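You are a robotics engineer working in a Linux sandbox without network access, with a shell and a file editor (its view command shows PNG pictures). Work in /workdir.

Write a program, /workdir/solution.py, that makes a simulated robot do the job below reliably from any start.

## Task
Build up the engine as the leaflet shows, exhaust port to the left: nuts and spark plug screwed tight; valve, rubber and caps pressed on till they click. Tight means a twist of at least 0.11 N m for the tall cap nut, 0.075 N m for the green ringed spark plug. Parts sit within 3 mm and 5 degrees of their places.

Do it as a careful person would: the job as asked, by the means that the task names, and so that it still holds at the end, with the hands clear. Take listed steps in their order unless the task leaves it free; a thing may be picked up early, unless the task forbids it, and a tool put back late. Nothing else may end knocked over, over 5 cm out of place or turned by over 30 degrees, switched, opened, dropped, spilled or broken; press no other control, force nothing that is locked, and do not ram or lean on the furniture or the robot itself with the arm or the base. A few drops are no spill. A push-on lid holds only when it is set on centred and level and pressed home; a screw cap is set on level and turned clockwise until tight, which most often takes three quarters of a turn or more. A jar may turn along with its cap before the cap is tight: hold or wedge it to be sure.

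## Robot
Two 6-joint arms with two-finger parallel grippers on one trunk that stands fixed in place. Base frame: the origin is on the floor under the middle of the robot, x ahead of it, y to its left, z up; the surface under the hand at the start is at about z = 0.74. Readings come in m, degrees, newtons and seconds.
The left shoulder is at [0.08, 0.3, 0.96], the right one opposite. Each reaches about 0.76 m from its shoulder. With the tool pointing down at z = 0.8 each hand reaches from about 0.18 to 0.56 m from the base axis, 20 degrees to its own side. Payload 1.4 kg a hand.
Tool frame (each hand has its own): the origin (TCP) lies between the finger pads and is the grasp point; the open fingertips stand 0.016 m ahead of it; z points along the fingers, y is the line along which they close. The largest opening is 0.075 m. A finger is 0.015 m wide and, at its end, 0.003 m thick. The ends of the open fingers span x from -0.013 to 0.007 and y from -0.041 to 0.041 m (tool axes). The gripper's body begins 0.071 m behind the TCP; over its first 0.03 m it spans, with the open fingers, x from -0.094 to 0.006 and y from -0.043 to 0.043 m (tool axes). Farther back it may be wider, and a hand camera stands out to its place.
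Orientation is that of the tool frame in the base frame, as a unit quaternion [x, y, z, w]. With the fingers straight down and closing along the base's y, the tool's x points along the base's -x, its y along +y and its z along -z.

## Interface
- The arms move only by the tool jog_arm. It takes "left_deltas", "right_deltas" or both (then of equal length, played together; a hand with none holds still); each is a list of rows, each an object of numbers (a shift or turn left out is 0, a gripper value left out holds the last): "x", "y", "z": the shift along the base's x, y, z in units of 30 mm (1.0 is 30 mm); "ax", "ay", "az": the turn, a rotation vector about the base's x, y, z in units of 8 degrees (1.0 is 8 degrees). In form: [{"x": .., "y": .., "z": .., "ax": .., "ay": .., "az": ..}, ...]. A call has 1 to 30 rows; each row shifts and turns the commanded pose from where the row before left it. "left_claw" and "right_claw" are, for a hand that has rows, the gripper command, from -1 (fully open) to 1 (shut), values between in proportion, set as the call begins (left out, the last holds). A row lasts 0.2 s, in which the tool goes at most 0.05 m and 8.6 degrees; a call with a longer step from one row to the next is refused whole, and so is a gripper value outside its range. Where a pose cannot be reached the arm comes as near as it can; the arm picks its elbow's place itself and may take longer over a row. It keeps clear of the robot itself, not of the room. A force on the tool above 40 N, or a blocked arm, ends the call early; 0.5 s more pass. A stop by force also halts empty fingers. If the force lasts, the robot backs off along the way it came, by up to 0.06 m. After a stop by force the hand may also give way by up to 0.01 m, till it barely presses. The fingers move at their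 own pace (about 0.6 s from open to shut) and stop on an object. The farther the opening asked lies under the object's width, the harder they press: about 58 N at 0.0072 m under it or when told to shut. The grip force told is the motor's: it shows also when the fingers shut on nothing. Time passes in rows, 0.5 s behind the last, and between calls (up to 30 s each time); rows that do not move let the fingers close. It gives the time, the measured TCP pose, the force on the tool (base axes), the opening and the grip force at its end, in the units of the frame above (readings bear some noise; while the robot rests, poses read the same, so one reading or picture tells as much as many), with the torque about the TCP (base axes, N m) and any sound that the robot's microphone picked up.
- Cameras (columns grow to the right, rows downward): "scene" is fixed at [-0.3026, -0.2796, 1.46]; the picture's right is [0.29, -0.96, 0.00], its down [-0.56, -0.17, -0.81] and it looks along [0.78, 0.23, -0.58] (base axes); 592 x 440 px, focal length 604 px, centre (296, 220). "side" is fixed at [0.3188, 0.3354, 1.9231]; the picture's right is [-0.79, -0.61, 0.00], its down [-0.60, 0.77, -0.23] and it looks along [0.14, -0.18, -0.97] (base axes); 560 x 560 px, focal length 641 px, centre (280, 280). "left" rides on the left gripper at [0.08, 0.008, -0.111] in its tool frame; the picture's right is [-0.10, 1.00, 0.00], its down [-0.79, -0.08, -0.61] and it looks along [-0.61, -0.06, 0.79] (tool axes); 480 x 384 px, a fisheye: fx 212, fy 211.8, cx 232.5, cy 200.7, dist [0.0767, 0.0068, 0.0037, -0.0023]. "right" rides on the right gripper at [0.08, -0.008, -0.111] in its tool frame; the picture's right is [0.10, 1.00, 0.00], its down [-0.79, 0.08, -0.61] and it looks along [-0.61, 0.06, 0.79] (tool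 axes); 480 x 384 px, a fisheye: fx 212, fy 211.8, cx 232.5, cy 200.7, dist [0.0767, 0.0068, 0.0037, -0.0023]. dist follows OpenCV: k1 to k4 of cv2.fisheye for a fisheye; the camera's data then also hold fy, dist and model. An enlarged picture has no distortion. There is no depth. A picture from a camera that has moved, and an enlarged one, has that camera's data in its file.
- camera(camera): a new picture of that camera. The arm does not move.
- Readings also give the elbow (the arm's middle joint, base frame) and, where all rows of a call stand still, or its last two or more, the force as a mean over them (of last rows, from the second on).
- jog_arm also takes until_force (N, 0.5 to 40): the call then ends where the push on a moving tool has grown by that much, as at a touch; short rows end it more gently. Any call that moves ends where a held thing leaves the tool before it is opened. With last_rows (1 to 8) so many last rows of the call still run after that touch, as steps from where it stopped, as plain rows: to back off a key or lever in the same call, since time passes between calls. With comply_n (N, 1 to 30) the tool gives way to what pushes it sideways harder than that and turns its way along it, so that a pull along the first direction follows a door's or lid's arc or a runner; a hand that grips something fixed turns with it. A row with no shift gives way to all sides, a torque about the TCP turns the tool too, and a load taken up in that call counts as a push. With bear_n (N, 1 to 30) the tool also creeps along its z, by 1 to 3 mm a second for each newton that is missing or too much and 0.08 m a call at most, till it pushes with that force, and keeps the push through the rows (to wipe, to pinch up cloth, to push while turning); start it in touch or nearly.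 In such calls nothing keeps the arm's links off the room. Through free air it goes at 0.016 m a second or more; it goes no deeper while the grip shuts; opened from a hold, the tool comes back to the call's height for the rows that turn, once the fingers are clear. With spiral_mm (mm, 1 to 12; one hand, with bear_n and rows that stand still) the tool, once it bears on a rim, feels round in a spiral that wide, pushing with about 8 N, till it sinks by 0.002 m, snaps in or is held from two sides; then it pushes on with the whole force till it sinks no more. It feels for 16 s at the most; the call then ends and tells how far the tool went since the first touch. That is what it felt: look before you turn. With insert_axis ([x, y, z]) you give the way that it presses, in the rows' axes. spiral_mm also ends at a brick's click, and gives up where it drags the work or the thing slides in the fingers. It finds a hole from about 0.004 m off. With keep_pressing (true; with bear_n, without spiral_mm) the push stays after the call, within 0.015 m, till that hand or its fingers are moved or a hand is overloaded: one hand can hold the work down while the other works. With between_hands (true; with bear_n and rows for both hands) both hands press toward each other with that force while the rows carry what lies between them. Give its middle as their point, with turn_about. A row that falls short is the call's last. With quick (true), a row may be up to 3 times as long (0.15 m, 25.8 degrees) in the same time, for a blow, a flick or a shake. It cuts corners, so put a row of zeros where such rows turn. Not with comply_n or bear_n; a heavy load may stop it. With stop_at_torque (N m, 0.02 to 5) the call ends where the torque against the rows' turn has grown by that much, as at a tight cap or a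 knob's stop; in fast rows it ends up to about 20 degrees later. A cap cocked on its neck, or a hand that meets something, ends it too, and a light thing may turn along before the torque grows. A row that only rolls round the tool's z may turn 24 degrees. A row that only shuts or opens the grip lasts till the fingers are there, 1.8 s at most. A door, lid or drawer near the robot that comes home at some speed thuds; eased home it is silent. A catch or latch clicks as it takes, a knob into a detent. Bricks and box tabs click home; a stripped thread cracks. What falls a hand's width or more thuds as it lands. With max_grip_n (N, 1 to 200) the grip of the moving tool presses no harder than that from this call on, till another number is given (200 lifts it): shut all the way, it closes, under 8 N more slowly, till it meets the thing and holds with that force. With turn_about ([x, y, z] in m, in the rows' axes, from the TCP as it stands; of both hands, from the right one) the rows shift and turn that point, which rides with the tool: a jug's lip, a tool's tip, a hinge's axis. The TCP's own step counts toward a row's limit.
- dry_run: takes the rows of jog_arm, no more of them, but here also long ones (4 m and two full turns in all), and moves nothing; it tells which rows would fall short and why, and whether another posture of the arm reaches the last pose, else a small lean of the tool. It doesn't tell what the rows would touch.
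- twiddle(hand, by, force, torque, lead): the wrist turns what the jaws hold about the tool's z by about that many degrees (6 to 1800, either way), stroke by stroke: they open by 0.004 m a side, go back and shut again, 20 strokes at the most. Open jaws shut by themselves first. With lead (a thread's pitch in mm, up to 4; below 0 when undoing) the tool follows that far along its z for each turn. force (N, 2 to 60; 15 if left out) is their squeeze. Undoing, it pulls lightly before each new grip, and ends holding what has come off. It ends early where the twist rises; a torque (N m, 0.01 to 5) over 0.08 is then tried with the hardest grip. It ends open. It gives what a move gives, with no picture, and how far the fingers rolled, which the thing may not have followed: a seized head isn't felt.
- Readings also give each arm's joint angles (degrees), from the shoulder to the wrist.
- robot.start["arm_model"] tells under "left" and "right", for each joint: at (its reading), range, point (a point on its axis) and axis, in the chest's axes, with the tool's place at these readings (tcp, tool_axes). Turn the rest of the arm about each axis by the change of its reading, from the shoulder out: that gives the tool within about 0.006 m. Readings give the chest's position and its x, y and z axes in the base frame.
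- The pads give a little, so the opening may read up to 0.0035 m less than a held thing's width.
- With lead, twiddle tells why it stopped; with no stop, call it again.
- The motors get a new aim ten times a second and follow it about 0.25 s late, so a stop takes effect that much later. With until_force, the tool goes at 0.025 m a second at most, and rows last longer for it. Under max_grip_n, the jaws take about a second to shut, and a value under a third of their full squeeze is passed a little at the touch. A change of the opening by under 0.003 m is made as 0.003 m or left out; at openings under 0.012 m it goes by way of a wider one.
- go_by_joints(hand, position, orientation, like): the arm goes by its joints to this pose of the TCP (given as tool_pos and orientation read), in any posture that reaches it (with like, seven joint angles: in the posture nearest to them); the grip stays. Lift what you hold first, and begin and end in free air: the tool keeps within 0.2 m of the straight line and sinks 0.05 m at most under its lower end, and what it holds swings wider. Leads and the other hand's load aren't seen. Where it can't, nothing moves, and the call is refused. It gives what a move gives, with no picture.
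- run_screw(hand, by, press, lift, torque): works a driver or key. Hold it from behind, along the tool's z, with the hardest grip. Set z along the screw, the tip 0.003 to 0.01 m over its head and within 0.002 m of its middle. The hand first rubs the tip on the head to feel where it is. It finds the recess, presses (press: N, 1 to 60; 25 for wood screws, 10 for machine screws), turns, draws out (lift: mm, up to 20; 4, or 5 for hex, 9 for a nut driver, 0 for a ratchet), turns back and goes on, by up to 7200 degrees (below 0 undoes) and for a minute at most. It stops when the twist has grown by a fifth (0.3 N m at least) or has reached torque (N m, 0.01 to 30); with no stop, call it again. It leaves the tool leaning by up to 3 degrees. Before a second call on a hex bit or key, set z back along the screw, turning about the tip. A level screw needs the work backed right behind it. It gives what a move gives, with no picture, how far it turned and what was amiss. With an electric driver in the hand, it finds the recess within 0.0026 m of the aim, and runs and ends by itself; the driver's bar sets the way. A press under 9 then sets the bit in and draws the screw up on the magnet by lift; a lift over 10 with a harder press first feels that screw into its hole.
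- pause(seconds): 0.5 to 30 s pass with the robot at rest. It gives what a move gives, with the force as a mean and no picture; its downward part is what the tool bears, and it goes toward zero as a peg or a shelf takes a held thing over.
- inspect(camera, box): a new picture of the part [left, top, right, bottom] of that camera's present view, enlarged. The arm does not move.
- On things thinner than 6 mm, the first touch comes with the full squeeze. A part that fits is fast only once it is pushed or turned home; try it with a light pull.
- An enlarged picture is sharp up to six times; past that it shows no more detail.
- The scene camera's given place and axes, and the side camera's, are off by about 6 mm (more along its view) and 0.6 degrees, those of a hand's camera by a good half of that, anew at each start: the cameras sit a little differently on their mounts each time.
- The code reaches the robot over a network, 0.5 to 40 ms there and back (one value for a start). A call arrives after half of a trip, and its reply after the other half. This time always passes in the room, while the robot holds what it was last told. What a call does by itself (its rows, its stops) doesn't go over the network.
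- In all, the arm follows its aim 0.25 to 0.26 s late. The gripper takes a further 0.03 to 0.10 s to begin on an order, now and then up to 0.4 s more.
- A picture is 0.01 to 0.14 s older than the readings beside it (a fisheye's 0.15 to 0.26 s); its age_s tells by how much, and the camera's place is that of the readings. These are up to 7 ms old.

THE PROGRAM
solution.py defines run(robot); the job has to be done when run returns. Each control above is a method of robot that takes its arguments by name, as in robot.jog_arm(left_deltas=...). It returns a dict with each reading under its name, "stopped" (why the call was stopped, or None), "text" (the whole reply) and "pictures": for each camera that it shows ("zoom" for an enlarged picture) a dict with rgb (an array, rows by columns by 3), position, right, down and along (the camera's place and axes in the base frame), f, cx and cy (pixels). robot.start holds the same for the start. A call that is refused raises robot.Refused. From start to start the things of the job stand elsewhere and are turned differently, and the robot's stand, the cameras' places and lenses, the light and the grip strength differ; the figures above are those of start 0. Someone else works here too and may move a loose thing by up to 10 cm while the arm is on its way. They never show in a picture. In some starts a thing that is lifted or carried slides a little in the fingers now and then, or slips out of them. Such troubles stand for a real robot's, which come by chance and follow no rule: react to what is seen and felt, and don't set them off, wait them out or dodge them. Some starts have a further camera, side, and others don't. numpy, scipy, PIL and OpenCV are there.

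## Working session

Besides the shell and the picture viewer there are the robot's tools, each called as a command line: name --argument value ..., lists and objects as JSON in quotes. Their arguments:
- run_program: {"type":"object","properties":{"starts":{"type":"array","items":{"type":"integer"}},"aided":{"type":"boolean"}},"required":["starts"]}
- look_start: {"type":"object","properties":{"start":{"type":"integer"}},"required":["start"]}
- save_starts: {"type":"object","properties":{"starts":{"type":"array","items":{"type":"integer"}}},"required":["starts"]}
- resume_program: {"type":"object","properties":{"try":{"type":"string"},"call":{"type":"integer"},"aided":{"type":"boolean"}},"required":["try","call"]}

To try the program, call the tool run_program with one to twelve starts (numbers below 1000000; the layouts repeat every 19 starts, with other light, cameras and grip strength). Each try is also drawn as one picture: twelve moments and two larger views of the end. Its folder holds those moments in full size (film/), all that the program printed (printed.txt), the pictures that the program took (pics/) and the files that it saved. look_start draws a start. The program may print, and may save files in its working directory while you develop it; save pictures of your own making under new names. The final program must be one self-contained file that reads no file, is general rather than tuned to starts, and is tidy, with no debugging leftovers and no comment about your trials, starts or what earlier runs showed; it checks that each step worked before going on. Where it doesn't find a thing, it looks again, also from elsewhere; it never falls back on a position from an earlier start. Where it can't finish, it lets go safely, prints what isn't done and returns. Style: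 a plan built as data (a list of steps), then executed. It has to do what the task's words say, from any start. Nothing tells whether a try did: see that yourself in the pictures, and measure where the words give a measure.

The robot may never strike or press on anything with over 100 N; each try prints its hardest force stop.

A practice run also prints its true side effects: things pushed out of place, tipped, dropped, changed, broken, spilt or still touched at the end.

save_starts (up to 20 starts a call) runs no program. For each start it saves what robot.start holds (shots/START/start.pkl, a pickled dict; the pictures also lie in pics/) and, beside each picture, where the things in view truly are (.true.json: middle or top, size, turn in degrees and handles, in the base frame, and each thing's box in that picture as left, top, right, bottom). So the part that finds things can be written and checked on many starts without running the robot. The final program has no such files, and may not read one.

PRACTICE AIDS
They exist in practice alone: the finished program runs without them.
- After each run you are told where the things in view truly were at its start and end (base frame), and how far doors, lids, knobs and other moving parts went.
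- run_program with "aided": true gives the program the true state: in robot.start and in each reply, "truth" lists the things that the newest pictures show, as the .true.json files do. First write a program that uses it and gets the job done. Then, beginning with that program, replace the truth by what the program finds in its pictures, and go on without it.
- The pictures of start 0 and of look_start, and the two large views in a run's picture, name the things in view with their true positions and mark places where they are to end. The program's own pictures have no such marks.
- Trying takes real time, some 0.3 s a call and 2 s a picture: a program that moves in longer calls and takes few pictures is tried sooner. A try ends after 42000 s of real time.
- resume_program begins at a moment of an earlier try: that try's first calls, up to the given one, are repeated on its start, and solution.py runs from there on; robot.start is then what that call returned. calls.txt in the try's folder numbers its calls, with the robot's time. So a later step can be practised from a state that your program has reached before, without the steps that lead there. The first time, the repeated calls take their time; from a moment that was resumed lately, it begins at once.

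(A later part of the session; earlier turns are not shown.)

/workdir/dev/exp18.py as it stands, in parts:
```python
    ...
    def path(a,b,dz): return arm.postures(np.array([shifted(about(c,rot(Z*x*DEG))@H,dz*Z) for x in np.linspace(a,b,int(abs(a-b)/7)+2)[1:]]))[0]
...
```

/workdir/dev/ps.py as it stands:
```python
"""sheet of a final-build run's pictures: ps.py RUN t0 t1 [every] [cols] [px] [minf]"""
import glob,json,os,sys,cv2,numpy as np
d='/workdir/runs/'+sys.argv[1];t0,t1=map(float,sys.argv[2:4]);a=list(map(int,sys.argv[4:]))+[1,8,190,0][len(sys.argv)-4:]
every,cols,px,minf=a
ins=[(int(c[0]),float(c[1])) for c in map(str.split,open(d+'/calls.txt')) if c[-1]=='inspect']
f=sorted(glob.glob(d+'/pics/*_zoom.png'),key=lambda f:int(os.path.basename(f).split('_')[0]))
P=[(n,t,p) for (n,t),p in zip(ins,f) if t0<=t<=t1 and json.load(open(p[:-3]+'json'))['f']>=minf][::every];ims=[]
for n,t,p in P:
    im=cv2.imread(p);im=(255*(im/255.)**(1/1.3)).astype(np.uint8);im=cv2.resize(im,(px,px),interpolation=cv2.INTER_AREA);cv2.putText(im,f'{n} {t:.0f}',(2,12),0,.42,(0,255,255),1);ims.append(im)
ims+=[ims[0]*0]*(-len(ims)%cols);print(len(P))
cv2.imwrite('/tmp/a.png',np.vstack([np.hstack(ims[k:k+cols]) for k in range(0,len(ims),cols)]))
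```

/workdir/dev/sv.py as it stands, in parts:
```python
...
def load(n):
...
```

```bash
cd /workdir; sed -n 1,561p src/e_arm.py | sed -n 120,561p
```

```text
        self.lens = robot.start["pictures"][side]
        self.other = self.load = self.command = None
        self.gripped = 0.0
        self.home = FOLDED
        self.fix, self.fixed_at = np.eye(4), FOLDED
        self.q, self.slack = FOLDED, np.zeros(6)
        self.adrift, self.bench = True, None
        self.boost, self.tugged = TUG, np.zeros(6)
        self.droop, self.drag, self.lessons = np.radians([0, -0.3, 0, 0, 0, 0]), np.zeros(6), np.zeros(6)
        self.read(robot.start)
        axes = rot(rotvec(np.c_[self.lens["right"], self.lens["down"], self.lens["along"]]))
        self.mount = inv(self.told) @ pose(self.lens["position"], axes)

    # ---- readings

    def read(self, reply):
        self.reply = reply
        axes = Rotation.from_quat(reply[self.side + "_orientation"]).as_matrix()
        self.told = pose(reply[self.side + "_tool_pos"], axes)
        before, self.q = self.q, self.linkage.angles(reply[self.side + "_joint angles"], self.told[:3, 3])
        self.opening = float(reply[self.side + "_opening"])
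        if self.command is None:
            self.command = self.q
        self.aim = self.command - self.burden(self.q)
        lead = self.aim - self.q
        loose = np.where(np.abs(lead) > 0.15 * DEG, np.sign(lead), self.slack + (self.q - before) / (0.16 * DEG))
        self.slack = np.clip(np.where(UNLOADED, loose, lead / self.friction(self.q)), -1, 1)
        self.hand = Frame(self.correction(self.q) @ self.modelled())
        self.fingers = [Body("finger", shape, pose((0, side * self.opening / 2, 0)), self.hand, 0.6 * MM)
                        for side, shape in FINGERS.items()]
        self.palm = Body("palm", PALM, np.eye(4), self.hand, 3 * MM)
        if self.load is not None:
            self.load.parent = self.hand

    def modelled(self):
        return self.linkage.true(self.q, self.slack)[2]

    def correction(self, q):
        """What the last sighting of the engine added to the model; it fades away from that posture."""
        share = math.exp(-(norm(q - self.fixed_at) / 0.6) ** 2)
        anchor = self.linkage.links(self.fixed_at)[2]
        return blend(anchor, self.fix @ anchor, share) @ inv(anchor)

    def learn(self):
        """Keep what a fit has found of the hand's pose."""
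        self.fix, self.fixed_at = self.hand.T @ inv(self.modelled()), self.q

    def forget(self):
        """Go by the model alone again."""
        self.fix = np.eye(4)
        self.read(self.reply)

    def postures(self, T):
        """The readings that give these poses of the hand, and the room left to the joints' limits."""
        middle = self.linkage.readings(T.reshape(-1, 4, 4)[-1])[0]
        return self.linkage.readings(inv(self.correction(middle)) @ T)

    def heft(self, q):
        """The torque with which each joint carries the load."""
        if self.load is None:
            return 0.0
        points, axes, T = self.linkage.links(q)
        centre = (T @ np.r_[apply(self.load.T, self.load.shape.middle), 1])[..., None, :3]
        return self.load.kind.weight * np.cross(axes, centre - points)[..., 2]

    def friction(self, q):
        """How far the command must be ahead of each joint to keep it moving."""
        degrees = [0.48, 0.35, 0.6, 1.0, 0.95, 0.74] + np.abs(self.linkage.weight(q)) * [0, 0.12, 0.08, 0.25, 0, 0]
        return (degrees + np.abs(self.heft(q)) * np.array([0, 0.18, 0.13, 0.7, 0.7, 0.7])) * DEG + self.drag

    def burden(self, q):
        """How far the command must be ahead of each joint to carry the arm and its load."""
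        return self.droop + self.heft(q) / STIFFNESS

    def relief(self, q):
        """How much of a great burden is left to the friction at rest: a command too far ahead stops the arm."""
        share = np.clip((abs(self.burden(q)[1:4].sum()) - 8.5 * DEG) / (6 * DEG), 0, 0.6)
        return share * self.friction(q) * np.sign(self.heft(q)) * ~UNLOADED

    # ---- keeping clear

    def limb_balls(self, q):
        points, axes, _ = self.linkage.true(q)
        back = unit(points[..., 2, :] - points[..., 3, :])
        knee = points[..., 2, :] + 0.055 * np.cross(axes[..., 2, :], back)
        spans = [(points[..., 1, :], points[..., 2, :], 5, 0.05), (knee, points[..., 3, :], 6, 0.045),
                 (points[..., 4, :], points[..., 4, :] - 0.06 * axes[..., 4, :], 3, 0.04)]
        return np.stack([np.concatenate([a + (b - a) * share, np.full(a.shape[:-1] + (1,), radius)], -1)
                         for a, b, count, radius in spans for share in np.linspace(0, 1, count)], -2)

    def outline(self, q):
        """A few coarse balls for the whole arm."""
        hand = np.array([(-0.04, 0, -0.15, 0.04), (-0.07, 0, -0.07, 0.06), (-0.02, 0, -0.07, 0.06),
                         (-0.01, 0, -0.015, 0.045), (0.04, 0, -0.122, 0.025), (0.088, 0, -0.122, 0.025)])
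        if self.load is not None:
            hand = np.vstack([hand, np.r_[apply(self.load.T, self.load.shape.middle), self.load.shape.radius]])
        return np.concatenate([self.limb_balls(q), carried(self.linkage.true(q)[2], hand)], -2)

    def apart(self, q, other_q):
        """The least gap between the arms, beyond that which the robot keeps by itself."""
        a, b = self.outline(q).reshape(-1, 1, 4), self.other.outline(other_q).reshape(1, -1, 4)
        return float((np.linalg.norm(a[..., :3] - b[..., :3], axis=2) - a[..., 3] - b[..., 3]).min()) - 0.022

    def off_trunk(self, q, opening):
        """The least gap between the trunk and the hand, both where that is and where the robot takes it to be."""
        balls = hand_balls(opening)
        balls = np.concatenate([carried(self.linkage.true(q)[2], balls), carried(self.linkage.links(q)[2], balls[:-6]),
                                self.limb_balls(q)[..., 6:, :] + [0, 0, 0, 0.01]], -2).reshape(-1, 4)
        return self.room.trunk.shape.gap(balls[:, :3], balls[:, 3])

    def clearance(self, q, opening=None, skip=(), table=True):
        """The least gap between the empty arm, in any of these postures, and the room or the trunk."""
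        opening = self.opening if opening is None else opening
        limbs = self.limb_balls(q)[..., 3:, :]
        least = min(self.off_trunk(q, opening) - 0.004, self.room.clearance(limbs, skip) - 0.006)
        if least < 0:
            return least
        return min(least, self.room.clearance(carried(self.linkage.true(q)[2], hand_balls(opening)), skip, table))

    def free(self, path):
        """The least gap on a way through open space, the load and the other arm included."""
        skip = [self.load]
        least = min(self.apart(path, self.other.q), self.clearance(path, skip=skip))
        if self.load is not None and least > 0:
            load = carried(self.linkage.true(path)[2] @ self.load.T, self.load.shape.skin)
            outer = load.reshape(-1, 4)
            least = min(least, self.room.clearance(load, skip), self.room.trunk.shape.gap(outer[:, :3], outer[:, 3]))
        return least

    def divided(self, corners, shift, turn_by):
        """Postures along straight lines in joint space, close enough for the tool to move in such steps."""
        path = [corners[0][None]]
        for a, b in zip(corners, corners[1:]):
            T = self.linkage.links(np.linspace(a, b, 9))[2]
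            steps = np.array([gap(P, Q) for P, Q in zip(T, T[1:])])
            count = 8 * max(np.linalg.norm(steps[:, :3], axis=1).max() / shift,
                            np.linalg.norm(steps[:, 3:], axis=1).max() / turn_by)
            path.append(np.linspace(a, b, int(count) + 2)[1:])
        return np.vstack(path)

    def detours(self, start, goal):
        """Postures by way of which the arm may get round things, the likeliest first."""
        for lift, q in itertools.product((8, 16, 28), ((start + goal) / 2, start, goal)):
            yield q + np.array([0, -lift, 0, lift / 2, 0, 0]) * DEG
        folded = [np.r_[q[0], FOLDED[1:]] for q in (start, goal)]
        yield from folded
        chance = np.random.default_rng(0)
        for spread, q in zip(np.linspace(0.05, 0.5, 240), itertools.cycle([start, goal, start, goal] + folded)):
            yield q - [0, spread, 0, 0, 0, 0] + chance.normal(0, spread / 2, 6)

    def route(self, goal):
        """Corners in joint space of a free way to a posture. Ways are grown from both ends till they meet."""
        least = min(self.free(self.q[None]), self.free(goal[None]), 0.02) - 0.003
        low, high = (self.linkage.limits + [ROOM_TO_LIMITS, -ROOM_TO_LIMITS]).T

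        def leads(way, q, to_end=False):
            path = self.divided([way[-1], q], 0.02, 8 * DEG)
            middle, ends = path[3 * (len(way) == 1):len(path) - 3 * to_end], np.r_[path[:3], path[-3:]]
            return (not len(middle) or self.free(middle) > max(least, 0.012)) and self.free(ends) > least

        if leads([self.q], goal, True):
            return [self.q, goal]
        sides = [[self.q]], [[goal]]
        for detour in self.detours(self.q, goal):
            q, found = np.clip(detour, np.maximum(low, [-2, -2, 0.5, -2, 0, -3]), high), []
            for ways in sides if self.free(q[None]) > max(least, 0.012) else ():
                near = ways[:1] + sorted(ways[1:], key=lambda way: norm(way[-1] - q))[:2]
                found += itertools.islice((way for way in near if leads(way, q)), 1)
                if found and found[-1][0] is ways[0][0]:
                    ways.append(found[-1] + [q])
            if len(found) == 2:
                return found[0] + [q] + found[1][::-1]
        raise Trouble(f"the {self.side} arm finds no free way")

    # ---- moving

    def play(self, aims, **options):
        """Command these postures, one a row. Tells why the arm stopped early, if it did."""
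        rows, last, aims = [], self.linkage.links(self.command)[2], np.asarray(aims)
        for T in self.linkage.links(aims + self.burden(aims))[2]:
            step = gap(last, T)
            count = int(max(norm(step[:3]) / 0.049, norm(step[3:]) / (8.5 * DEG))) + 1
            values = np.r_[step[:3] / 0.03, step[3:] / (8 * DEG)] / count
            for k in range(count):
                rows.append((dict(zip(("x", "y", "z", "ax", "ay", "az"), values.tolist())),
                             pose(last[:3, 3] + step[:3] * (k + 1) / count,
                                  rot(step[3:] * (k + 1) / count) @ last[:3, :3])))
            last = T
        for first in range(0, len(rows), 30):
            part = rows[first:first + 30]
            try:
                reply = self.robot.jog_arm(**{self.side + "_deltas": [row for row, _ in part]}, **options)
            except self.robot.Refused as refusal:
                return str(refusal)
            self.room.listen(reply)
            trouble = reply["stopped"] or ("out of reach" if "out of reach" in reply["text"] else None)
            self.command = None if trouble else self.linkage.solve(part[-1][1])[0]
            self.adrift |= bool(options)
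            self.read(reply)
            self.other.read(reply)
            if trouble:
                self.adrift = self.other.adrift = True
                return trouble
        return None

    def follow(self, path, rest=2, push=0.0, free=False, wait=0, **options):
        """Go along postures, with the command ahead of each joint by its friction and by a push."""
        path, self.tugged = np.vstack([self.q, path]), np.zeros(6)
        leads, lead = [], np.clip((self.aim - self.q) / self.friction(self.q), -1, 1)
        for k in range(1, len(path)):
            ahead = path[min(k + 2, len(path) - 1)] - path[k - 1]
            moving = np.minimum(np.abs(ahead) / (0.12 * DEG), 1) ** 2
            lead = moving * np.sign(ahead) + (1 - moving) * lead * 0.5
            leads.append(lead)
        aims = path[1:] + np.array(leads) * (self.friction(path[1:]) - self.linkage.errors[PLAY]) + push
        eased = [path[-1] - self.relief(path[-1])] if self.load is not None and self.load.kind.weight else []
        trouble = self.play(np.vstack([self.q] * wait + [aims] + [aims[-1]] * rest + eased), **options)
        record('follow', self, path)
        if trouble:
            raise Trouble(f"the {self.side} arm was stopped: {trouble}")
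        if free and rest > 1 and not eased:
            way = np.sign(path[-1] - path[-2]) * (np.abs(path[-1] - path[-2]) > 0.2 * DEG)
            self.lessons += np.abs(way)
            change = np.abs(way) * np.clip(self.q - path[-1], -DEG, DEG) * np.maximum(1 / (self.lessons + 6), 0.04)
            self.droop, self.drag = self.droop - change, np.maximum(self.drag - change * way, -0.25 * DEG)

    def travel(self, goal, rest=2):
        """Go through open space to a posture, slowly where it is narrow."""
        self.anchor()
        path = self.divided(self.route(goal), 0.04 if self.load is None else 0.032, 8 * DEG)
        pieces = [self.divided([a, b], 0.01, 2.5 * DEG)[1:] if self.free(np.linspace(a, b, 3)[1:]) < 0.014 else b
                  for a, b in zip(path, path[1:])]
        self.follow(np.vstack(pieces), rest, free=True)
        if np.abs(self.q - goal).max() > 6 * DEG:
            raise Trouble(f"the {self.side} arm did not get through")

    def anchor(self):
        """Set the command anew: the rows only add to it, and it strays at a stop or while the hand touches things."""
        if not self.adrift:
            return
        T = self.linkage.links(self.command)[2]
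        try:
            reply = self.robot.go_by_joints(hand=self.side, position=T[:3, 3].tolist(),
                                            orientation=Rotation.from_matrix(T[:3, :3]).as_quat().tolist(),
                                            like=list(self.reply[self.side + "_joint angles"]))
        except self.robot.Refused:
            return
        self.adrift = False
        self.room.listen(reply)
        self.read(reply)
        self.other.read(reply)

    def find_home(self):
        """Choose where the folded arm rests: as far to its side as the room is known to allow."""
        swivels = np.arange(0 if self.room.engine is None else 45, -31, -5) * DEG * np.sign(self.linkage.foot[1])
        self.home = max((np.r_[swivel, FOLDED[1:]] for swivel in swivels),
                        key=lambda q: min(self.clearance(q[None], MOST_OPEN, [self.load]), 0.015))

    def park(self):
        self.find_home()
        if np.abs(self.q - self.home).max() > 6 * DEG:
            self.travel(self.home, rest=0)

    def lift(self, shift, step=0.008, rest=2):
        """Go straight by a shift, or as much of it as the arm reaches. Tells whether it moved."""
        for share in (1, 0.7, 0.4):
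            goal = shifted(self.hand.T, share * shift)
            if self.postures(goal)[1] > -DEG:
                self.glide(goal, step, rest)
                return True
        return False

    def retreat(self):
        """Lift the hand and its load till they are clear of things."""
        for _ in range(7):
            way = exit_way(self.hand.T) if self.load is None else Z
            if self.free(self.q[None]) > 0.006 or not self.lift(0.025 * way, rest=1):
                return

    def glide(self, goal, step=0.012, rest=2, free=False):
        """Go straight to a pose."""
        way = gap(self.hand.T, goal)
        count = int(max(norm(way[:3]) / step, norm(way[3:]) / (500 * step * DEG))) + 1
        path, room = self.postures(np.array([blend(self.hand.T, goal, (k + 1) / count) for k in range(count)]))
        if room.min() < -3 * DEG:
            raise Trouble(f"the {self.side} arm cannot reach")
        self.follow(path, rest, free=free)

    def sinking(self, point):
        """The way in which a point of the hand goes down when the shoulder alone turns."""
        return unit(self.linkage.jacobian(self.q, point)[:3, 1])

    def nudge_by(self, error, point, weights):
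        """Make up for a small shift and turn of a point of the hand, by a short tug on the fewest joints."""
        J, error, options = weights @ self.linkage.jacobian(self.q, point), weights @ error, []
        for chosen in itertools.product((0, 1), repeat=6):
            step = np.linalg.solve((J * chosen).T @ (J * chosen) + 1e-4 * np.eye(6), (J * chosen).T @ error)
            options.append((norm(error - J @ step) ** 2 + norm(J * chosen * JITTER) ** 2, step))
        step = min(options[1:], key=lambda option: option[0])[1]
        way, start, play = np.sign(step), self.q, self.linkage.errors[PLAY]
        link = start + play * self.slack
        end, friction = link + step - play * way, self.friction(start) * way
        boost = np.where(way * self.tugged > 0, self.boost, TUG)
        tug, hold = (np.where(step, end + friction * share, self.aim) for share in (boost, 0.55))
        if self.play([tug, tug, hold]):
            self.anchor()
        share = (self.q + play * self.slack - link) / np.where(step, step, np.nan)
        trace('   step', self.side, step / DEG, 'share', share, 'boost', boost, 'friction', friction / DEG)
        change = 0.12 * (share < 0.35) + 0.08 * (share < 0.1) - 0.16 * (share > 1.5)
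        boost = np.clip(boost + change, TUG - 0.3, TUG + 1.2)
        self.boost, self.tugged = np.where(step, boost, self.boost), np.where(step, way, self.tugged)

    def settle(self, goal, tolerance=1.2 * MM, tries=4):
        """Bring the fingertips close to where a pose puts them."""
        weights = np.diag([1, 1, 1, 0.02, 0.02, 0.02])
        for _ in range(tries):
            error = gap(self.hand.T, goal)
            trace('settle', weights @ error * 1000)
            if norm(weights @ error) < tolerance:
                break
            self.nudge_by(error, self.hand.T[:3, 3], weights)

    def sink(self, point, depth):
        """Lower a point of the hand by turning the shoulder alone, which keeps it from straying sideways."""
        rate = -self.linkage.jacobian(self.q, point)[2, 1]
        end, lead = self.q[1] + depth / rate, self.friction(self.q)[1] * 1.1
        aims = np.tile(self.q + (self.aim - self.q) * 0.5, (6, 1))
        for _ in range(2 + bool(np.any(self.heft(self.q)))):
            aims[:, 1] = np.interp(range(6), (0, 4), (self.q[1], end)) + lead
            self.play(aims)
            trace('  sink', depth * 1000, 'short', (end - self.q[1]) * rate * 1000)
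            if (end - self.q[1]) * rate < 2.5 * MM:
                break
            lead += min(end - self.q[1], 0.6 * DEG)
        self.adrift = True

    def leaning(self, force, point):
        """The lead of the command with which a point of the hand pushes with a force."""
        torque = self.linkage.jacobian(self.q, point)[:3].T @ force
        return torque / STIFFNESS

    def shake(self, point, radius, twist, force):
        """Stir a point of the hand round in small circles, and twist it to and fro, while it pushes down."""
        shares = np.abs(np.sin(np.linspace(0, math.pi, 22)[1:])) ** 0.5
        circles = [shifted(about(point, rot(Z * twist * share * math.sin(k * 0.6))) @ self.hand.T,
                           radius * share * compass(k * math.pi / 4)) for k, share in enumerate(shares)]
        push = np.outer(np.maximum.accumulate(shares), self.leaning(-force * Z, point))
        self.follow(self.postures(np.array(circles))[0], rest=1, push=push)
        trace('  shake', force, G6(circles[-1], self.hand.T))
        self.play([self.q])

    def press(self, point, force):
        """Push a point of the hand down with a force, and ease off again."""
        self.anchor()
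        start, lead = self.q, self.leaning(-force * Z, point)
        way = gap(*self.linkage.links(np.array([start, start + lead]))[2])
        shares = np.linspace(0, 1, min(int(max(norm(way[:3]) / 0.03, norm(way[3:]) / (6 * DEG))) + 2, 14))
        self.play(start + np.r_[shares[1:], 1, 1, shares[-2::-1]][:, None] * lead)
        self.adrift = True

    def claw(self, opening, force=200):
        """The order to open or shut the fingers; they press with this force at the most."""
        return {self.side + "_claw": float(np.clip(1 - 2 * opening / MOST_OPEN, -1, 1)), "max_grip_n": force}

    def has_lost(self):
        return self.load is not None and self.opening < 0.4 * self.gripped

    def grips(self):
        """Whether the load, as it is thought to sit, touches both fingers."""
        pads = [apply(inv(self.load.T), PAD + side * self.opening / 2 * Y) for side in (1, -1)]
        return all(self.load.shape.distance(pad).min() < 2.5 * MM for pad in pads)

    def check_load(self):
        if self.has_lost():
            raise Trouble(f"the {self.load.name} has slipped out of the fingers")

    def jaws(self, opening, force=200, rows=1):
        return self.play([self.aim] * rows, **self.claw(opening, force))

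    # ---- seeing

    def box_round(self, centre, half):
        """The box of the fisheye picture whose enlargement covers a square, given as slopes off the axis."""
        lens = self.lens
        matrix = np.array([[lens["f"], 0, lens["cx"]], [0, lens.get("fy", lens["f"]), lens["cy"]], [0, 0, 1.0]])
        dist, size = np.array(lens["dist"], float), lens["rgb"].shape[1::-1]
        corners = np.array([[-1, -1], [1, -1], [1, 1], [-1, 1.0]])
        pixels = cv2.fisheye.distortPoints((centre + half * corners)[None], matrix, dist)[0]
        box = np.array([max(pixels[0, 0], pixels[3, 0]), max(pixels[0, 1], pixels[1, 1]),
                        min(pixels[1, 0], pixels[2, 0]), min(pixels[2, 1], pixels[3, 1])])
        box[:2] = np.clip(box[:2], 0, np.array(size) - 20.0)
        box[2:] = np.clip(box[2:], box[:2] + 20, size)
        return box.tolist()

    def picture(self, point, radius):
        """An enlarged picture of the ball round a point."""
        local = apply(inv(self.hand.T @ self.mount), point)
        depth = max(local[2], 0.03)
        half = min(max(radius * norm(local) / depth ** 2, 0.17), 1.1)
        reply = self.robot.inspect(camera=self.side, box=self.box_round(np.clip(local[:2] / depth, -1.3, 1.3), half))
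        view = View(reply["pictures"]["zoom"], Frame(self.mount, self.hand))
        view.arm, view.covers = self, self.fingers + [self.palm]
        view.limbs = np.vstack([self.limb_balls(self.q)[:11], self.other.outline(self.other.q)])
        return view

    def cover(self):
        """The arm as another camera sees it."""
        return self.fingers + [self.palm, Body("camera", CAMERA, np.eye(4), self.hand, 2 * MM)]

    def viewpoints(self, point, far, rise, want=None):
        """Postures from which the camera sees a point past the fingers, the most convenient first."""
        outward = heading(point - self.linkage.foot)
        yaw, pitch, roll, distance = every(
            outward + np.arange(-180, 180, 15) * DEG, np.arange(90 - rise[1], 91 - rise[0], 8) * DEG,
            np.array([-70, -35, 0, 35, 70]) * DEG, np.linspace(*far, 4))
        R = stance(yaw, pitch, roll)
        eyes = point - R[:, :, 2] * distance[:, None]
        R = R @ turns(1, np.array(11 * DEG))
        q, room = self.linkage.readings(poses_of(eyes - R @ self.mount[:3, 3], R))
        cost = np.linalg.norm((q - self.q) * JOINT_COST, axis=1) + 8 * (distance - far[0])
        if want is not None:
            cost += want(eyes)
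        order = [k for k in np.argsort(cost) if room[k] > 2 * ROOM_TO_LIMITS]
        return q[order], eyes[order]

    def face(self, point, far=(0.2, 0.32), rise=(35, 90), want=None, sees=None, avoid=None):
        """Take the camera to where it sees a point. Tells whether there is such a place."""
        ways = 0
        for q, eye in zip(*self.viewpoints(point, far, rise, want)):
            if avoid is not None and self.apart(q, avoid) < 0.008:
                continue
            if (sees is None or sees(eye)) and self.free(q[None]) > 0.025:
                try:
                    self.travel(q, rest=3)
                    return True
                except Trouble:
                    ways += 1
                    if ways > 2:
                        break
        return False
```

```bash
cd /workdir; cat > /tmp/cams.py <<'E'
import glob,json,os,sys,numpy as np
d='/workdir/runs/'+sys.argv[1];t0,t1=map(float,sys.argv[2:4])
ins=[(int(c[0]),float(c[1])) for c in map(str.split,open(d+'/calls.txt')) if c[-1]=='inspect']
f=sorted(glob.glob(d+'/pics/*_zoom.png'),key=lambda f:int(os.path.basename(f).split('_')[0]))
for (n,t),p in zip(ins,f):
    if t0<=t<=t1:
        j=json.load(open(p[:-3]+'json'))
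        print(n,t,np.round(j['position'],3),np.round(j['along'],2),round(j['f']),round(j['cx']),round(j['cy']))
E
python3 /tmp/cams.py 088_start157 790 1002; sed -n 150,250p src/g_parts.py
```

```text
608 794.0 [ 0.487 -0.214  1.073] [ 0.07  0.81 -0.58] 362 243 423
609 794.0 [ 0.487 -0.214  1.073] [ 0.07  0.81 -0.58] 695 246 587
611 797.2 [ 0.399 -0.046  0.968] [ 0.69  0.58 -0.43] 279 250 383
612 797.2 [ 0.399 -0.046  0.968] [ 0.69  0.58 -0.43] 536 259 508
614 800.3 [ 0.435 -0.045  0.942] [ 0.69  0.58 -0.43] 244 245 357
615 800.4 [ 0.435 -0.045  0.942] [ 0.69  0.58 -0.43] 463 248 466
617 803.9 [ 0.542 -0.13   1.092] [-0.03  0.66 -0.75] 324 246 405
618 804.0 [ 0.542 -0.13   1.092] [-0.03  0.66 -0.75] 622 250 552
622 813.4 [ 0.476 -0.002  0.89 ] [ 0.96  0.24 -0.17] 223 293 351
623 813.5 [ 0.476 -0.002  0.89 ] [ 0.96  0.24 -0.17] 392 320 419
625 815.6 [0.479 0.002 0.868] [ 0.96  0.23 -0.16] 423 334 393
638 833.4 [0.483 0.005 0.896] [ 0.97  0.2  -0.14] 380 324 382
639 833.6 [0.483 0.005 0.896] [ 0.97  0.2  -0.14] 342 316 368
650 861.2 [ 0.553 -0.106  1.104] [0.39 0.87 0.29] 226 298 357
651 861.2 [ 0.553 -0.106  1.104] [0.39 0.87 0.29] 336 322 413
656 907.8 [ 0.557 -0.107  1.107] [0.39 0.87 0.3 ] 228 288 358
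657 907.8 [ 0.557 -0.107  1.107] [0.39 0.87 0.3 ] 330 308 420
662 925.1 [ 0.558 -0.108  1.1  ] [0.39 0.87 0.29] 223 292 351
663 925.1 [ 0.558 -0.108  1.1  ] [0.39 0.87 0.29] 345 315 405
668 942.9 [ 0.54  -0.086  1.099] [0.88 0.29 0.39] 169 117 363
669 943.0 [ 0.54  -0.086  1.099] [0.88 0.29 0.39] 342 117 391
674 960.5 [ 0.555 -0.108  1.107] [0.39 0.87 0.29] 228 291 358
675 960.6 [ 0.555 -0.108  1.107] [0.39 0.87 0.29] 333 312 419
680 978.4 [ 0.542 -0.083  1.096] [0.88 0.28 0.39] 167 121 359
681 978.5 [ 0.542 -0.083  1.096] [0.88 0.28 0.39] 338 129 385
686 996.2 [ 0.554 -0.11   1.109] [0.39 0.87 0.29] 228 288 359
687 996.2 [ 0.554 -0.11   1.109] [0.39 0.87 0.29] 338 309 425
              + wall_pinch(21.2, 61.5, 74, 13.5, range(45, 360, 90), range(0, 61, 3), 0.04), 200, 6.3,
              twins=QUARTERS, tilts=SLIGHT)
HEAD_GASKET = Kind("head gasket", gasket_shape(80, 22, 4, "copper"), 4, ["copper"],
                   gasket_pinch(22, 40), 20, plain=0.86, faint=0.86, lift=0.014, tilts=SLIGHT)
HEAD = Kind("head", head_shape(), 2, GREY, pinch((0, 0, 27), X, 33.2, 9, STEEP), 200, 3.0, twins=[90 * Z], tilts=SLIGHT,
            drags=fin_pinch(0, 46) + fin_pinch(43, 40) + fin_pinch(-43, 40))
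WASHER = Kind("washer", washer_shape(), 0, YELLOW, disc_pinch(16, 3.5, STEEP, 0) + disc_pinch(16, 1.5, STEEP, 0.4)
              + disc_pinch(16, -0.4, STEEP, 1.2), 40, count=4, tilts=UP_TO_LEVEL[:5])
NUT = Kind("nut", nut_shape(), 0, GREY, round_pinch(19, 15, 3) + round_pinch(13, 15, 2.5, 0.5, ALL_ROUND)
           + round_pinch(6, 15, 2.5, 0.8, ALL_ROUND) + end_pinch(26, 2), 40,
           count=4, rests=[(0, 0), (90, 30)], slants=SLANTS, twins=FLIP)
PLUG = Kind("plug", plug_shape(), 0, GREY, round_pinch(46, 12, 4) + round_pinch(56, 12, 3, 0.6, ALL_ROUND)
            + round_pinch(24.5, 23, 3, 0.6, ALL_ROUND), 200,
            rests=[(90, 30), (98, 30)], slants=(0, 20, 40, *SLANTS))
PLUG_CAP = Kind("plug cap", plug_cap_shape(), 0, ["scarlet", "red"],
                round_pinch(27, 21, 5) + round_pinch(18, 21, 3, 0.5, ALL_ROUND) + end_pinch(46, 3), 40,
                rests=[(0, 0), (90, 0)], slants=SLANTS, twins=FLIP)

QUARTER_TURNS = poses_of(np.zeros(3), turns(2, np.arange(4) * math.pi / 2))
BARE_BARREL, PORT_HEIGHT = barrel_shape(False), 0.038
PORT_WALL = np.array([(-x, y, z) for x in range(51, 64, 3) for y, z in polygon(15, 30)]) * MM + PORT_HEIGHT * Z

# How a part is screwed: the fingers take it so high, reach so far past its axis and rise so far to clear it (mm),
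# open so wide and grip so hard; it sinks by its pitch at each turn, and it is tight when they feel this much more
# twist than before.
Thread = collections.namedtuple("Thread", "height reach rise opening grip pitch twist")
THREADS = {NUT: Thread(22, 3.5, 16, 0.026, 22, 1.05 * MM, 0.11), PLUG: Thread(48, 4, 28, 0.028, 30, 1.05 * MM, 0.09)}
STRIDE = 7.5 * DEG
PRESS_OPENINGS = {VALVE: 0.019, RUBBER: 0.028}
STRADDLE = 0.016
ATTEMPTS = 8


class Part(Body):
    fuzz = 0.8

    def __init__(self, kind, T):
        super().__init__(kind.name, kind.shape, T)
        self.kind, self.fitted, self.shunned, self.sure = kind, False, 0.0, True

    def place(self, T):
        self.T = T.copy() if self.parent is None else inv(self.parent.world()) @ T

    def over(self, T):
        """A pose for it, but spun as it is now if it is round."""
        return T if self.kind.order else pose(T[:3, 3], swing(self.world()[:3, 2], T[:3, 2]) @ self.world()[:3, :3])

    def spun_to(self, T):
        """Its pose in its parent's frame, but spun like another such pose if it is round."""
        return self.T if self.kind.order else pose(self.T[:3, 3], swing(T[:3, 2], self.T[:3, 2]) @ T[:3, :3])

    def spun(self, motions):
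        """These motions, and for a six-sided part also those that spin it."""
        T = self.world()
        spins = (0, 15, 30, 45) if self.kind in (NUT, PLUG) else (0,)
        return [motion @ about(T[:3, 3], rot(T[:3, 2] * a * DEG)) for motion in motions for a in spins]

    def rested(self, room, within=14 * DEG):
        """Its pose, but set down flat on what is under it if it nearly is."""
        ups = self.kind.ups @ self.T[:3, :3].T
        up = ups[ups[:, 2].argmax()]
        T = room.dropped(self.shape, about(self.centre(), swing(up, Z)) @ self.T)
        return T if angle(up, Z) < within and abs(apply(T, self.shape.middle) - self.centre())[2] < 6 * MM else self.T

    def hand_over(self, parent):
        self.T = self.world() if parent is None else inv(parent.world()) @ self.world()
        self.parent = parent


# ---------------------------------------------------------------- planning a move

HOVER = 0.035
REGRASP_COST = 2.5
SPAN = np.repeat([1, 0.04], 3)  # weights that make one length of a shift and a turn


def exit_way(T):
    """The most upward way in the plane of the fingers."""
    return unit(Z - T[..., 2:3, 1] * T[..., :3, 1])


def strain(q, room):
    """How awkward these postures are."""
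    wrist = 0.1 * (q[:, 5] / 1.5) ** 2 + 0.15 * (q[:, 4] - math.pi / 2) ** 2
    return np.where(room > 2 * DEG, 2 * np.exp(-np.maximum(room, 0) / (8 * DEG)) + wrist, np.inf)


def likeness(poses, T):
    """How much each of these poses is turned like another, from 0 to 1."""
    return np.exp(-np.sum((poses[:, :3, :3] - T[:3, :3]) ** 2, (1, 2)) / 0.6)


def skews_by(yaws, rolls):
    return np.array([about(0.012 * Z, rot(np.array([a, 0, b]) * DEG)) for a in yaws for b in rolls])


STRAIGHT, ASKEW = skews_by([0], [0]), skews_by(range(-45, 46, 15), range(-30, 31, 15))


class Station:
    """The ways in which one arm can hold a part at one pose, and what each costs.
```

```bash
cd /workdir; cat runs/088_start144/printed.txt; tail -3 runs/088_start144/calls.txt; python3 dev/ps.py 088_start144 840 1160 1 9 155 0
```

```text
head: the fingers have missed the head
head: the fingers have missed the head
head: the fingers have missed the head
head: the fingers have missed the head
head: the fingers have missed the head
head: no hand can get at the head
head: no hand can get at the head
head: no hand can get at the head
Not done: head, washer, washer, washer, washer, nut, nut, nut, nut, plug, plug cap.
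970 1145.2 s inspect
971 1145.3 s inspect
972 1153.5 s jog_arm
94
```

View /tmp/a.png

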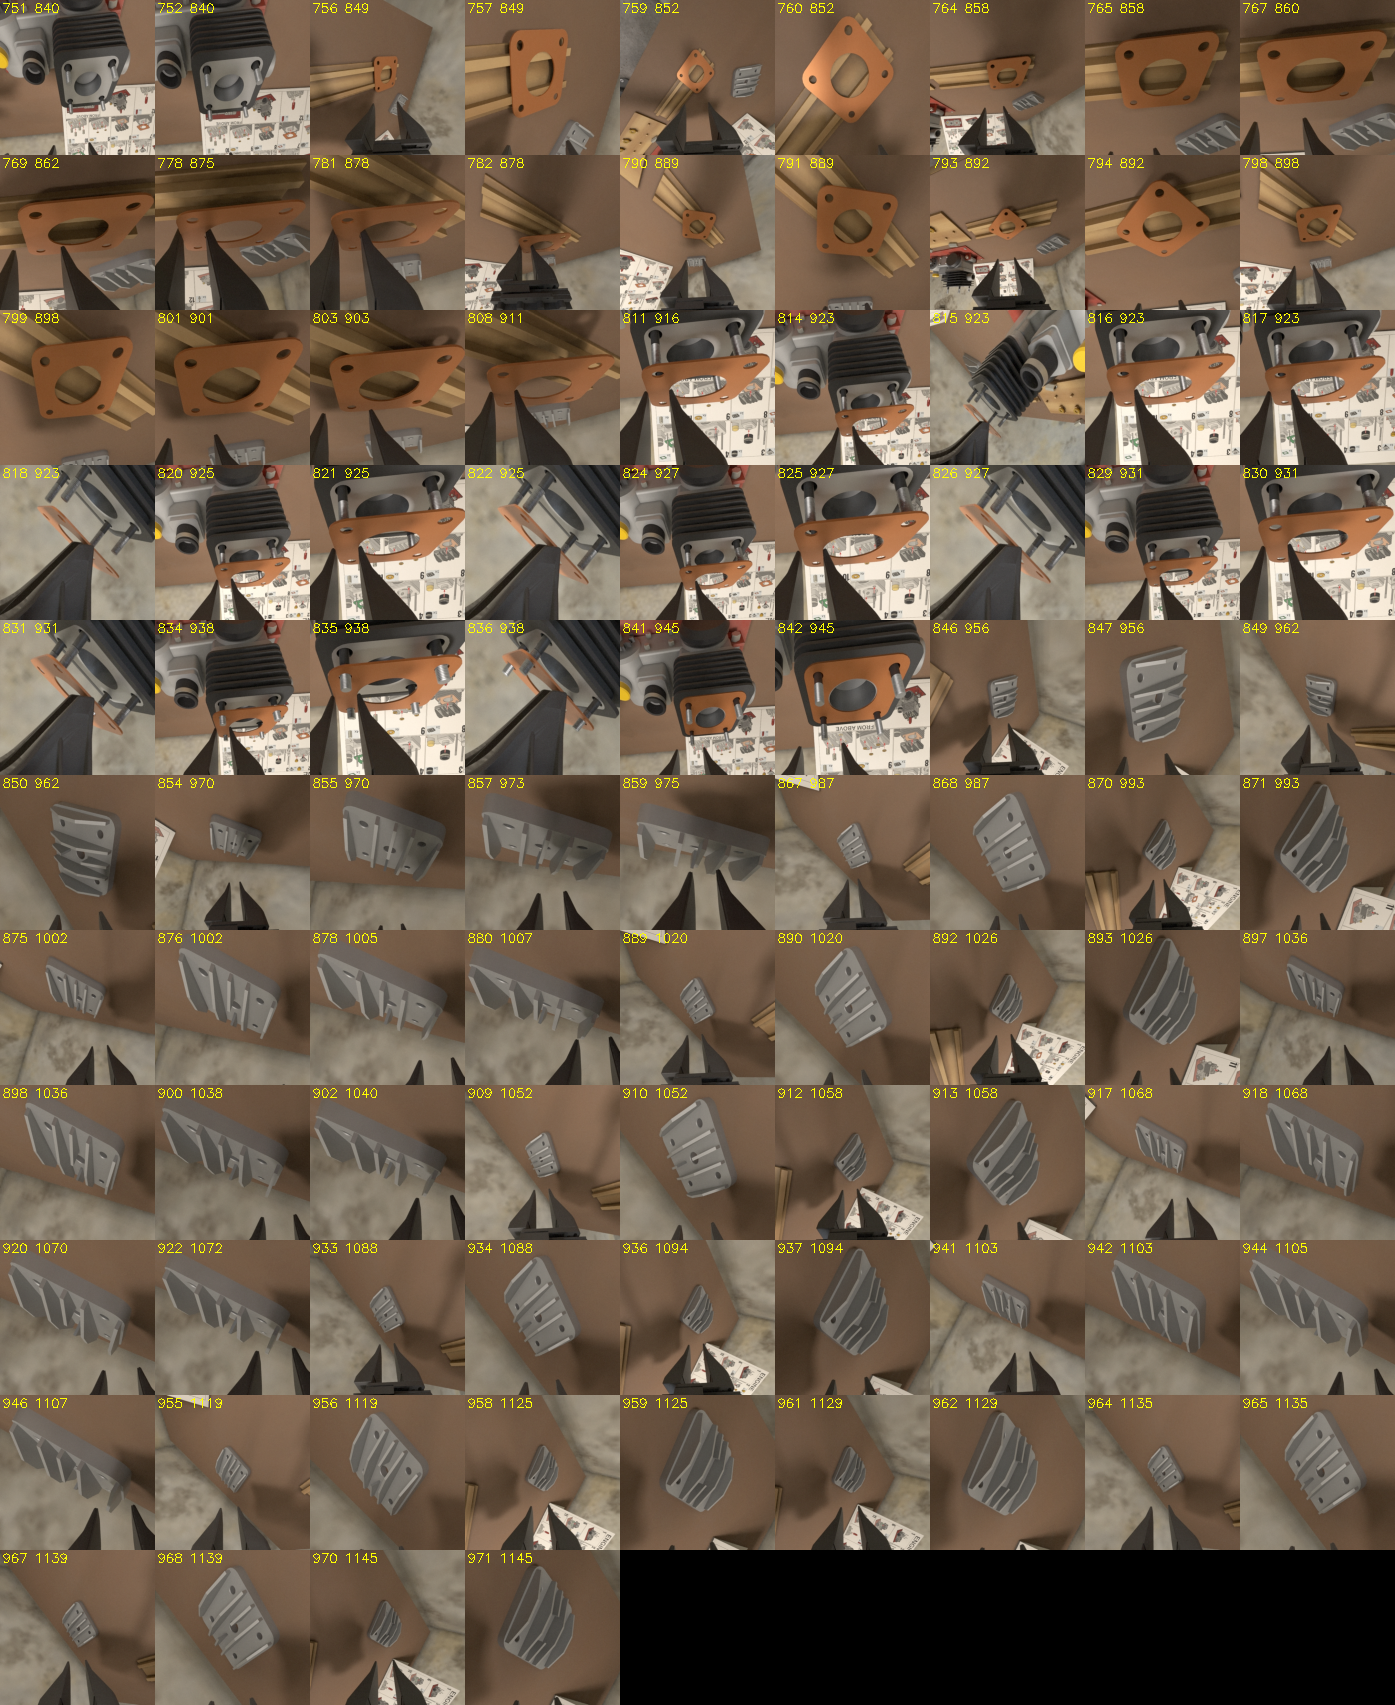

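```bash
cd /workdir/dev; cat main.py; echo ------; cat x3.py; echo ------; cat t62.py; echo -----; cat seg.sh; ls
```

```text
def upgrade(e):
    pass
def script(robot,e):
    global STATE
    QUIET.update(['cand','found','mount'])
    if e is None:
        e=STATE=Job(robot);assert e.prepare()
        print('found',[(b.name,(apply(inv(e.engine.T),b.centre())*1000).round().tolist(),round(angle(b.T[:3,2],Z)/DEG),round(float(b.merit),2)) for b in e.room.bodies[1:]])
    failed=[];crashes=0;e.done=max(e.done,FIRST)
    while e.done<min(len(PLAN),LAST):
        try: e.work(PLAN[:LAST])
        except Exception:
            traceback.print_exc(file=sys.stdout);crashes+=1;checkpoint(e,'crash')
            if crashes<3: continue
        if e.done<min(len(PLAN),LAST):
            kind=PLAN[e.done].kind;failed.append((e.done,kind.name));print('FAILED',failed)
            if kind in (BARREL,HEAD,PLUG) or len(failed)>2: break
            e.done+=1+(kind is VALVE)
    e.persist('standing clear',e.stand_clear,4)
    print('END',e.done,failed)
FIRST=0;LAST=99
ATTEMPTS=6
------
def upgrade(e):
    e.parts={}
    step=PLAN[5];spin=min(e.part.kind.spins, key=lambda spin: norm(gap(e.seat(step, spin), e.part.world())[3:]))
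    arm=e.worker
    for k in range(5):
        arm=e.tamp(step,e.part,spin,True)
        e.locate(arm,e.part,e.hangs(step,spin));h=e.standing(step,e.part);print('STANDING',h*1000)
        if h<2.5*MM: break
    dowels=e.things(DOWEL);e.parts={s:min(dowels,key=lambda d:norm(d.centre()-e.seat(s)[:3,3])) for s in PLAN[3:5]}
    print('RECHECK',[e.do(s) for s in PLAN[3:5]],[s.kind.name for s in dict.fromkeys(PLAN) if s not in e.parts])
LAST=0
------
exec(open('t30.py').read())
import time
np.set_printoptions(precision=2,suppress=True,linewidth=200)
ONLY=os.environ.get('ONLY')
def feas(n):
    e=got(n);e.__class__=Job;out=[];t0=time.time();e.tips=None;e.tried=[];e.strokes=[];e.room.trunk=Room().trunk
    for a in e.arms: a.home=np.r_[math.copysign(45*DEG,a.linkage.foot[1]),FOLDED[1:]];a.q=a.home;a.load=None
    for b in e.room.bodies:
        if isinstance(b,Part): b.shunned=0.
    for s in PLAN:
        parts=e.loose(s.kind)
        if not parts or s.bearer and not e.things(s.bearer): out.append(s.kind.name+':absent');continue
        best=([],np.inf,parts[0])
        if not ONLY or s.kind.name in ONLY.split(','):
            for p in parts:
                m,c=e.moves(s,p)
                if c<best[1]: best=m,c,p
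                if c<4: break
            m,c,p=best
            if c>8 or len(m)>2 or ONLY or any(norm(rotvec(x.skew[:3,:3]))>.01 for x in m):
                r=min(norm((p.centre()-a.linkage.foot)[:2]) for a in e.arms)
                out.append(f"{s.kind.name}:{''.join(x.arm.side[0] for x in m)}/{c:.0f}"+(f"[r{r:.2f} x{p.centre()[0]:.2f} e{tuple(int(x) for x in apply(inv(e.engine.T),p.centre())*1000)} t{angle(p.T[:3,2],Z)/DEG:.0f}]" if not m else f'~{norm(rotvec(m[0].skew[:3,:3]))/DEG:.0f}'))
        p=best[2];p.T=e.seat(s);p.fitted=True
        if s.finish=='screw' and (not ONLY or s.kind.name in ONLY.split(',')):
            try:
                a,P=e.stroke(p,e.seat(s),THREADS[s.kind])
                if len(P)<17: out.append(f"stroke{len(P)*7.5-7.5}")
            except Trouble: out.append('NOSTROKE '+s.kind.name)
    print(n,'%.0fs'%(time.time()-t0),' '.join(out),flush=True)
for n in map(int,sys.argv[1:]): feas(n)
-----
seg () 
{ 
    awk -v a=$2 -v b=$3 '{n=$1+0; if($1=="CK")n=$3; if(n>0)c=n} c>=a&&c<=b' ${RUN:-069}_start$1/log.txt | grep -v "step\|settle" | cut -c1-170
}
all28.sh
an3.py
an3b.py
an3c.py
an4.py
an5.py
an6.py
build.py
cal27.pkl
cal28.pkl
cal9.pkl
calib1.py
calib2.py
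calib3.py
calib4.py
calib5.py
calib6.py
dig.py
drag1.py
eng.py
eng_side.pkl
engdef.py
engp2.pkl
engviews.pkl
exp1.py
exp10.py
exp11.py
exp12.py
exp13.py
exp13_gasket.py
exp14.py
exp15.py
exp16.py
exp17.py
exp18.py
exp19.py
exp2.py
exp20.py
exp21.py
exp22.py
exp23.py
exp24.py
exp25.py
exp26.py
exp27.py
exp28.py
exp3.py
exp4.py
exp5.py
exp6.py
exp7.py
exp8.py
exp9.py
exp_base.py
exp_d.py
final.py
grip1.py
grip2.py
grip3.py
harness.py
hk2.py
hk3.py
hook.py
kin0.py
lay9.py
lib.py
main.py
mock.py
mont.py
names.py
off.py
par.sh
parts1.py
parts2.py
parts3.py
parts4.py
parts5.py
port4.py
port5.py
port_102.pkl
port_103.pkl
port_105.pkl
port_76.pkl
port_77.pkl
port_80.pkl
port_81.pkl
port_82.pkl
port_91.pkl
port_92.pkl
port_97.pkl
port_98.pkl
ps.py
rec.py
scr.py
seg.sh
shapes.pkl
snaps.pkl
snaps.py
st2.py
sub.py
sur
sv.py
t1.py
t10.py
t100.py
t101.py
t11.py
t12.py
t13.py
t14.py
t15.py
t16.py
t17.py
t18.py
t19.py
t2.py
t20.py
t21.py
t22.py
t23.py
t24.py
t25.py
t26.py
t27.py
t28.py
t29.py
t3.py
t30.py
t31.py
t32.py
t33.py
t34.py
t35.py
t36.py
t37.py
t38.py
t39.py
t4.py
t40.py
t41.py
t42.py
t43.py
t44.py
t45.py
t46.py
t47.py
t48.py
t5.py
t50.py
t51.py
t52.py
t53.py
t54.py
t6.py
t60.py
t61.py
t62.py
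t63.py
t7.py
t70.py
t71.py
t72.py
t73.py
t74.py
t75.py
t76.py
t77.py
t78.py
t79.py
t8.py
t80.py
t81.py
t82.py
t83.py
t84.py
t85.py
t86.py
t87.py
t9.py
t90.py
t91.py
t92.py
t93.py
t94.py
t95.py
t96.py
t97.py
t98.py
t99.py
top.py
tr5.py
tr6.py
tri.py
vs.py
x1.py
x2.py
x3.py
```

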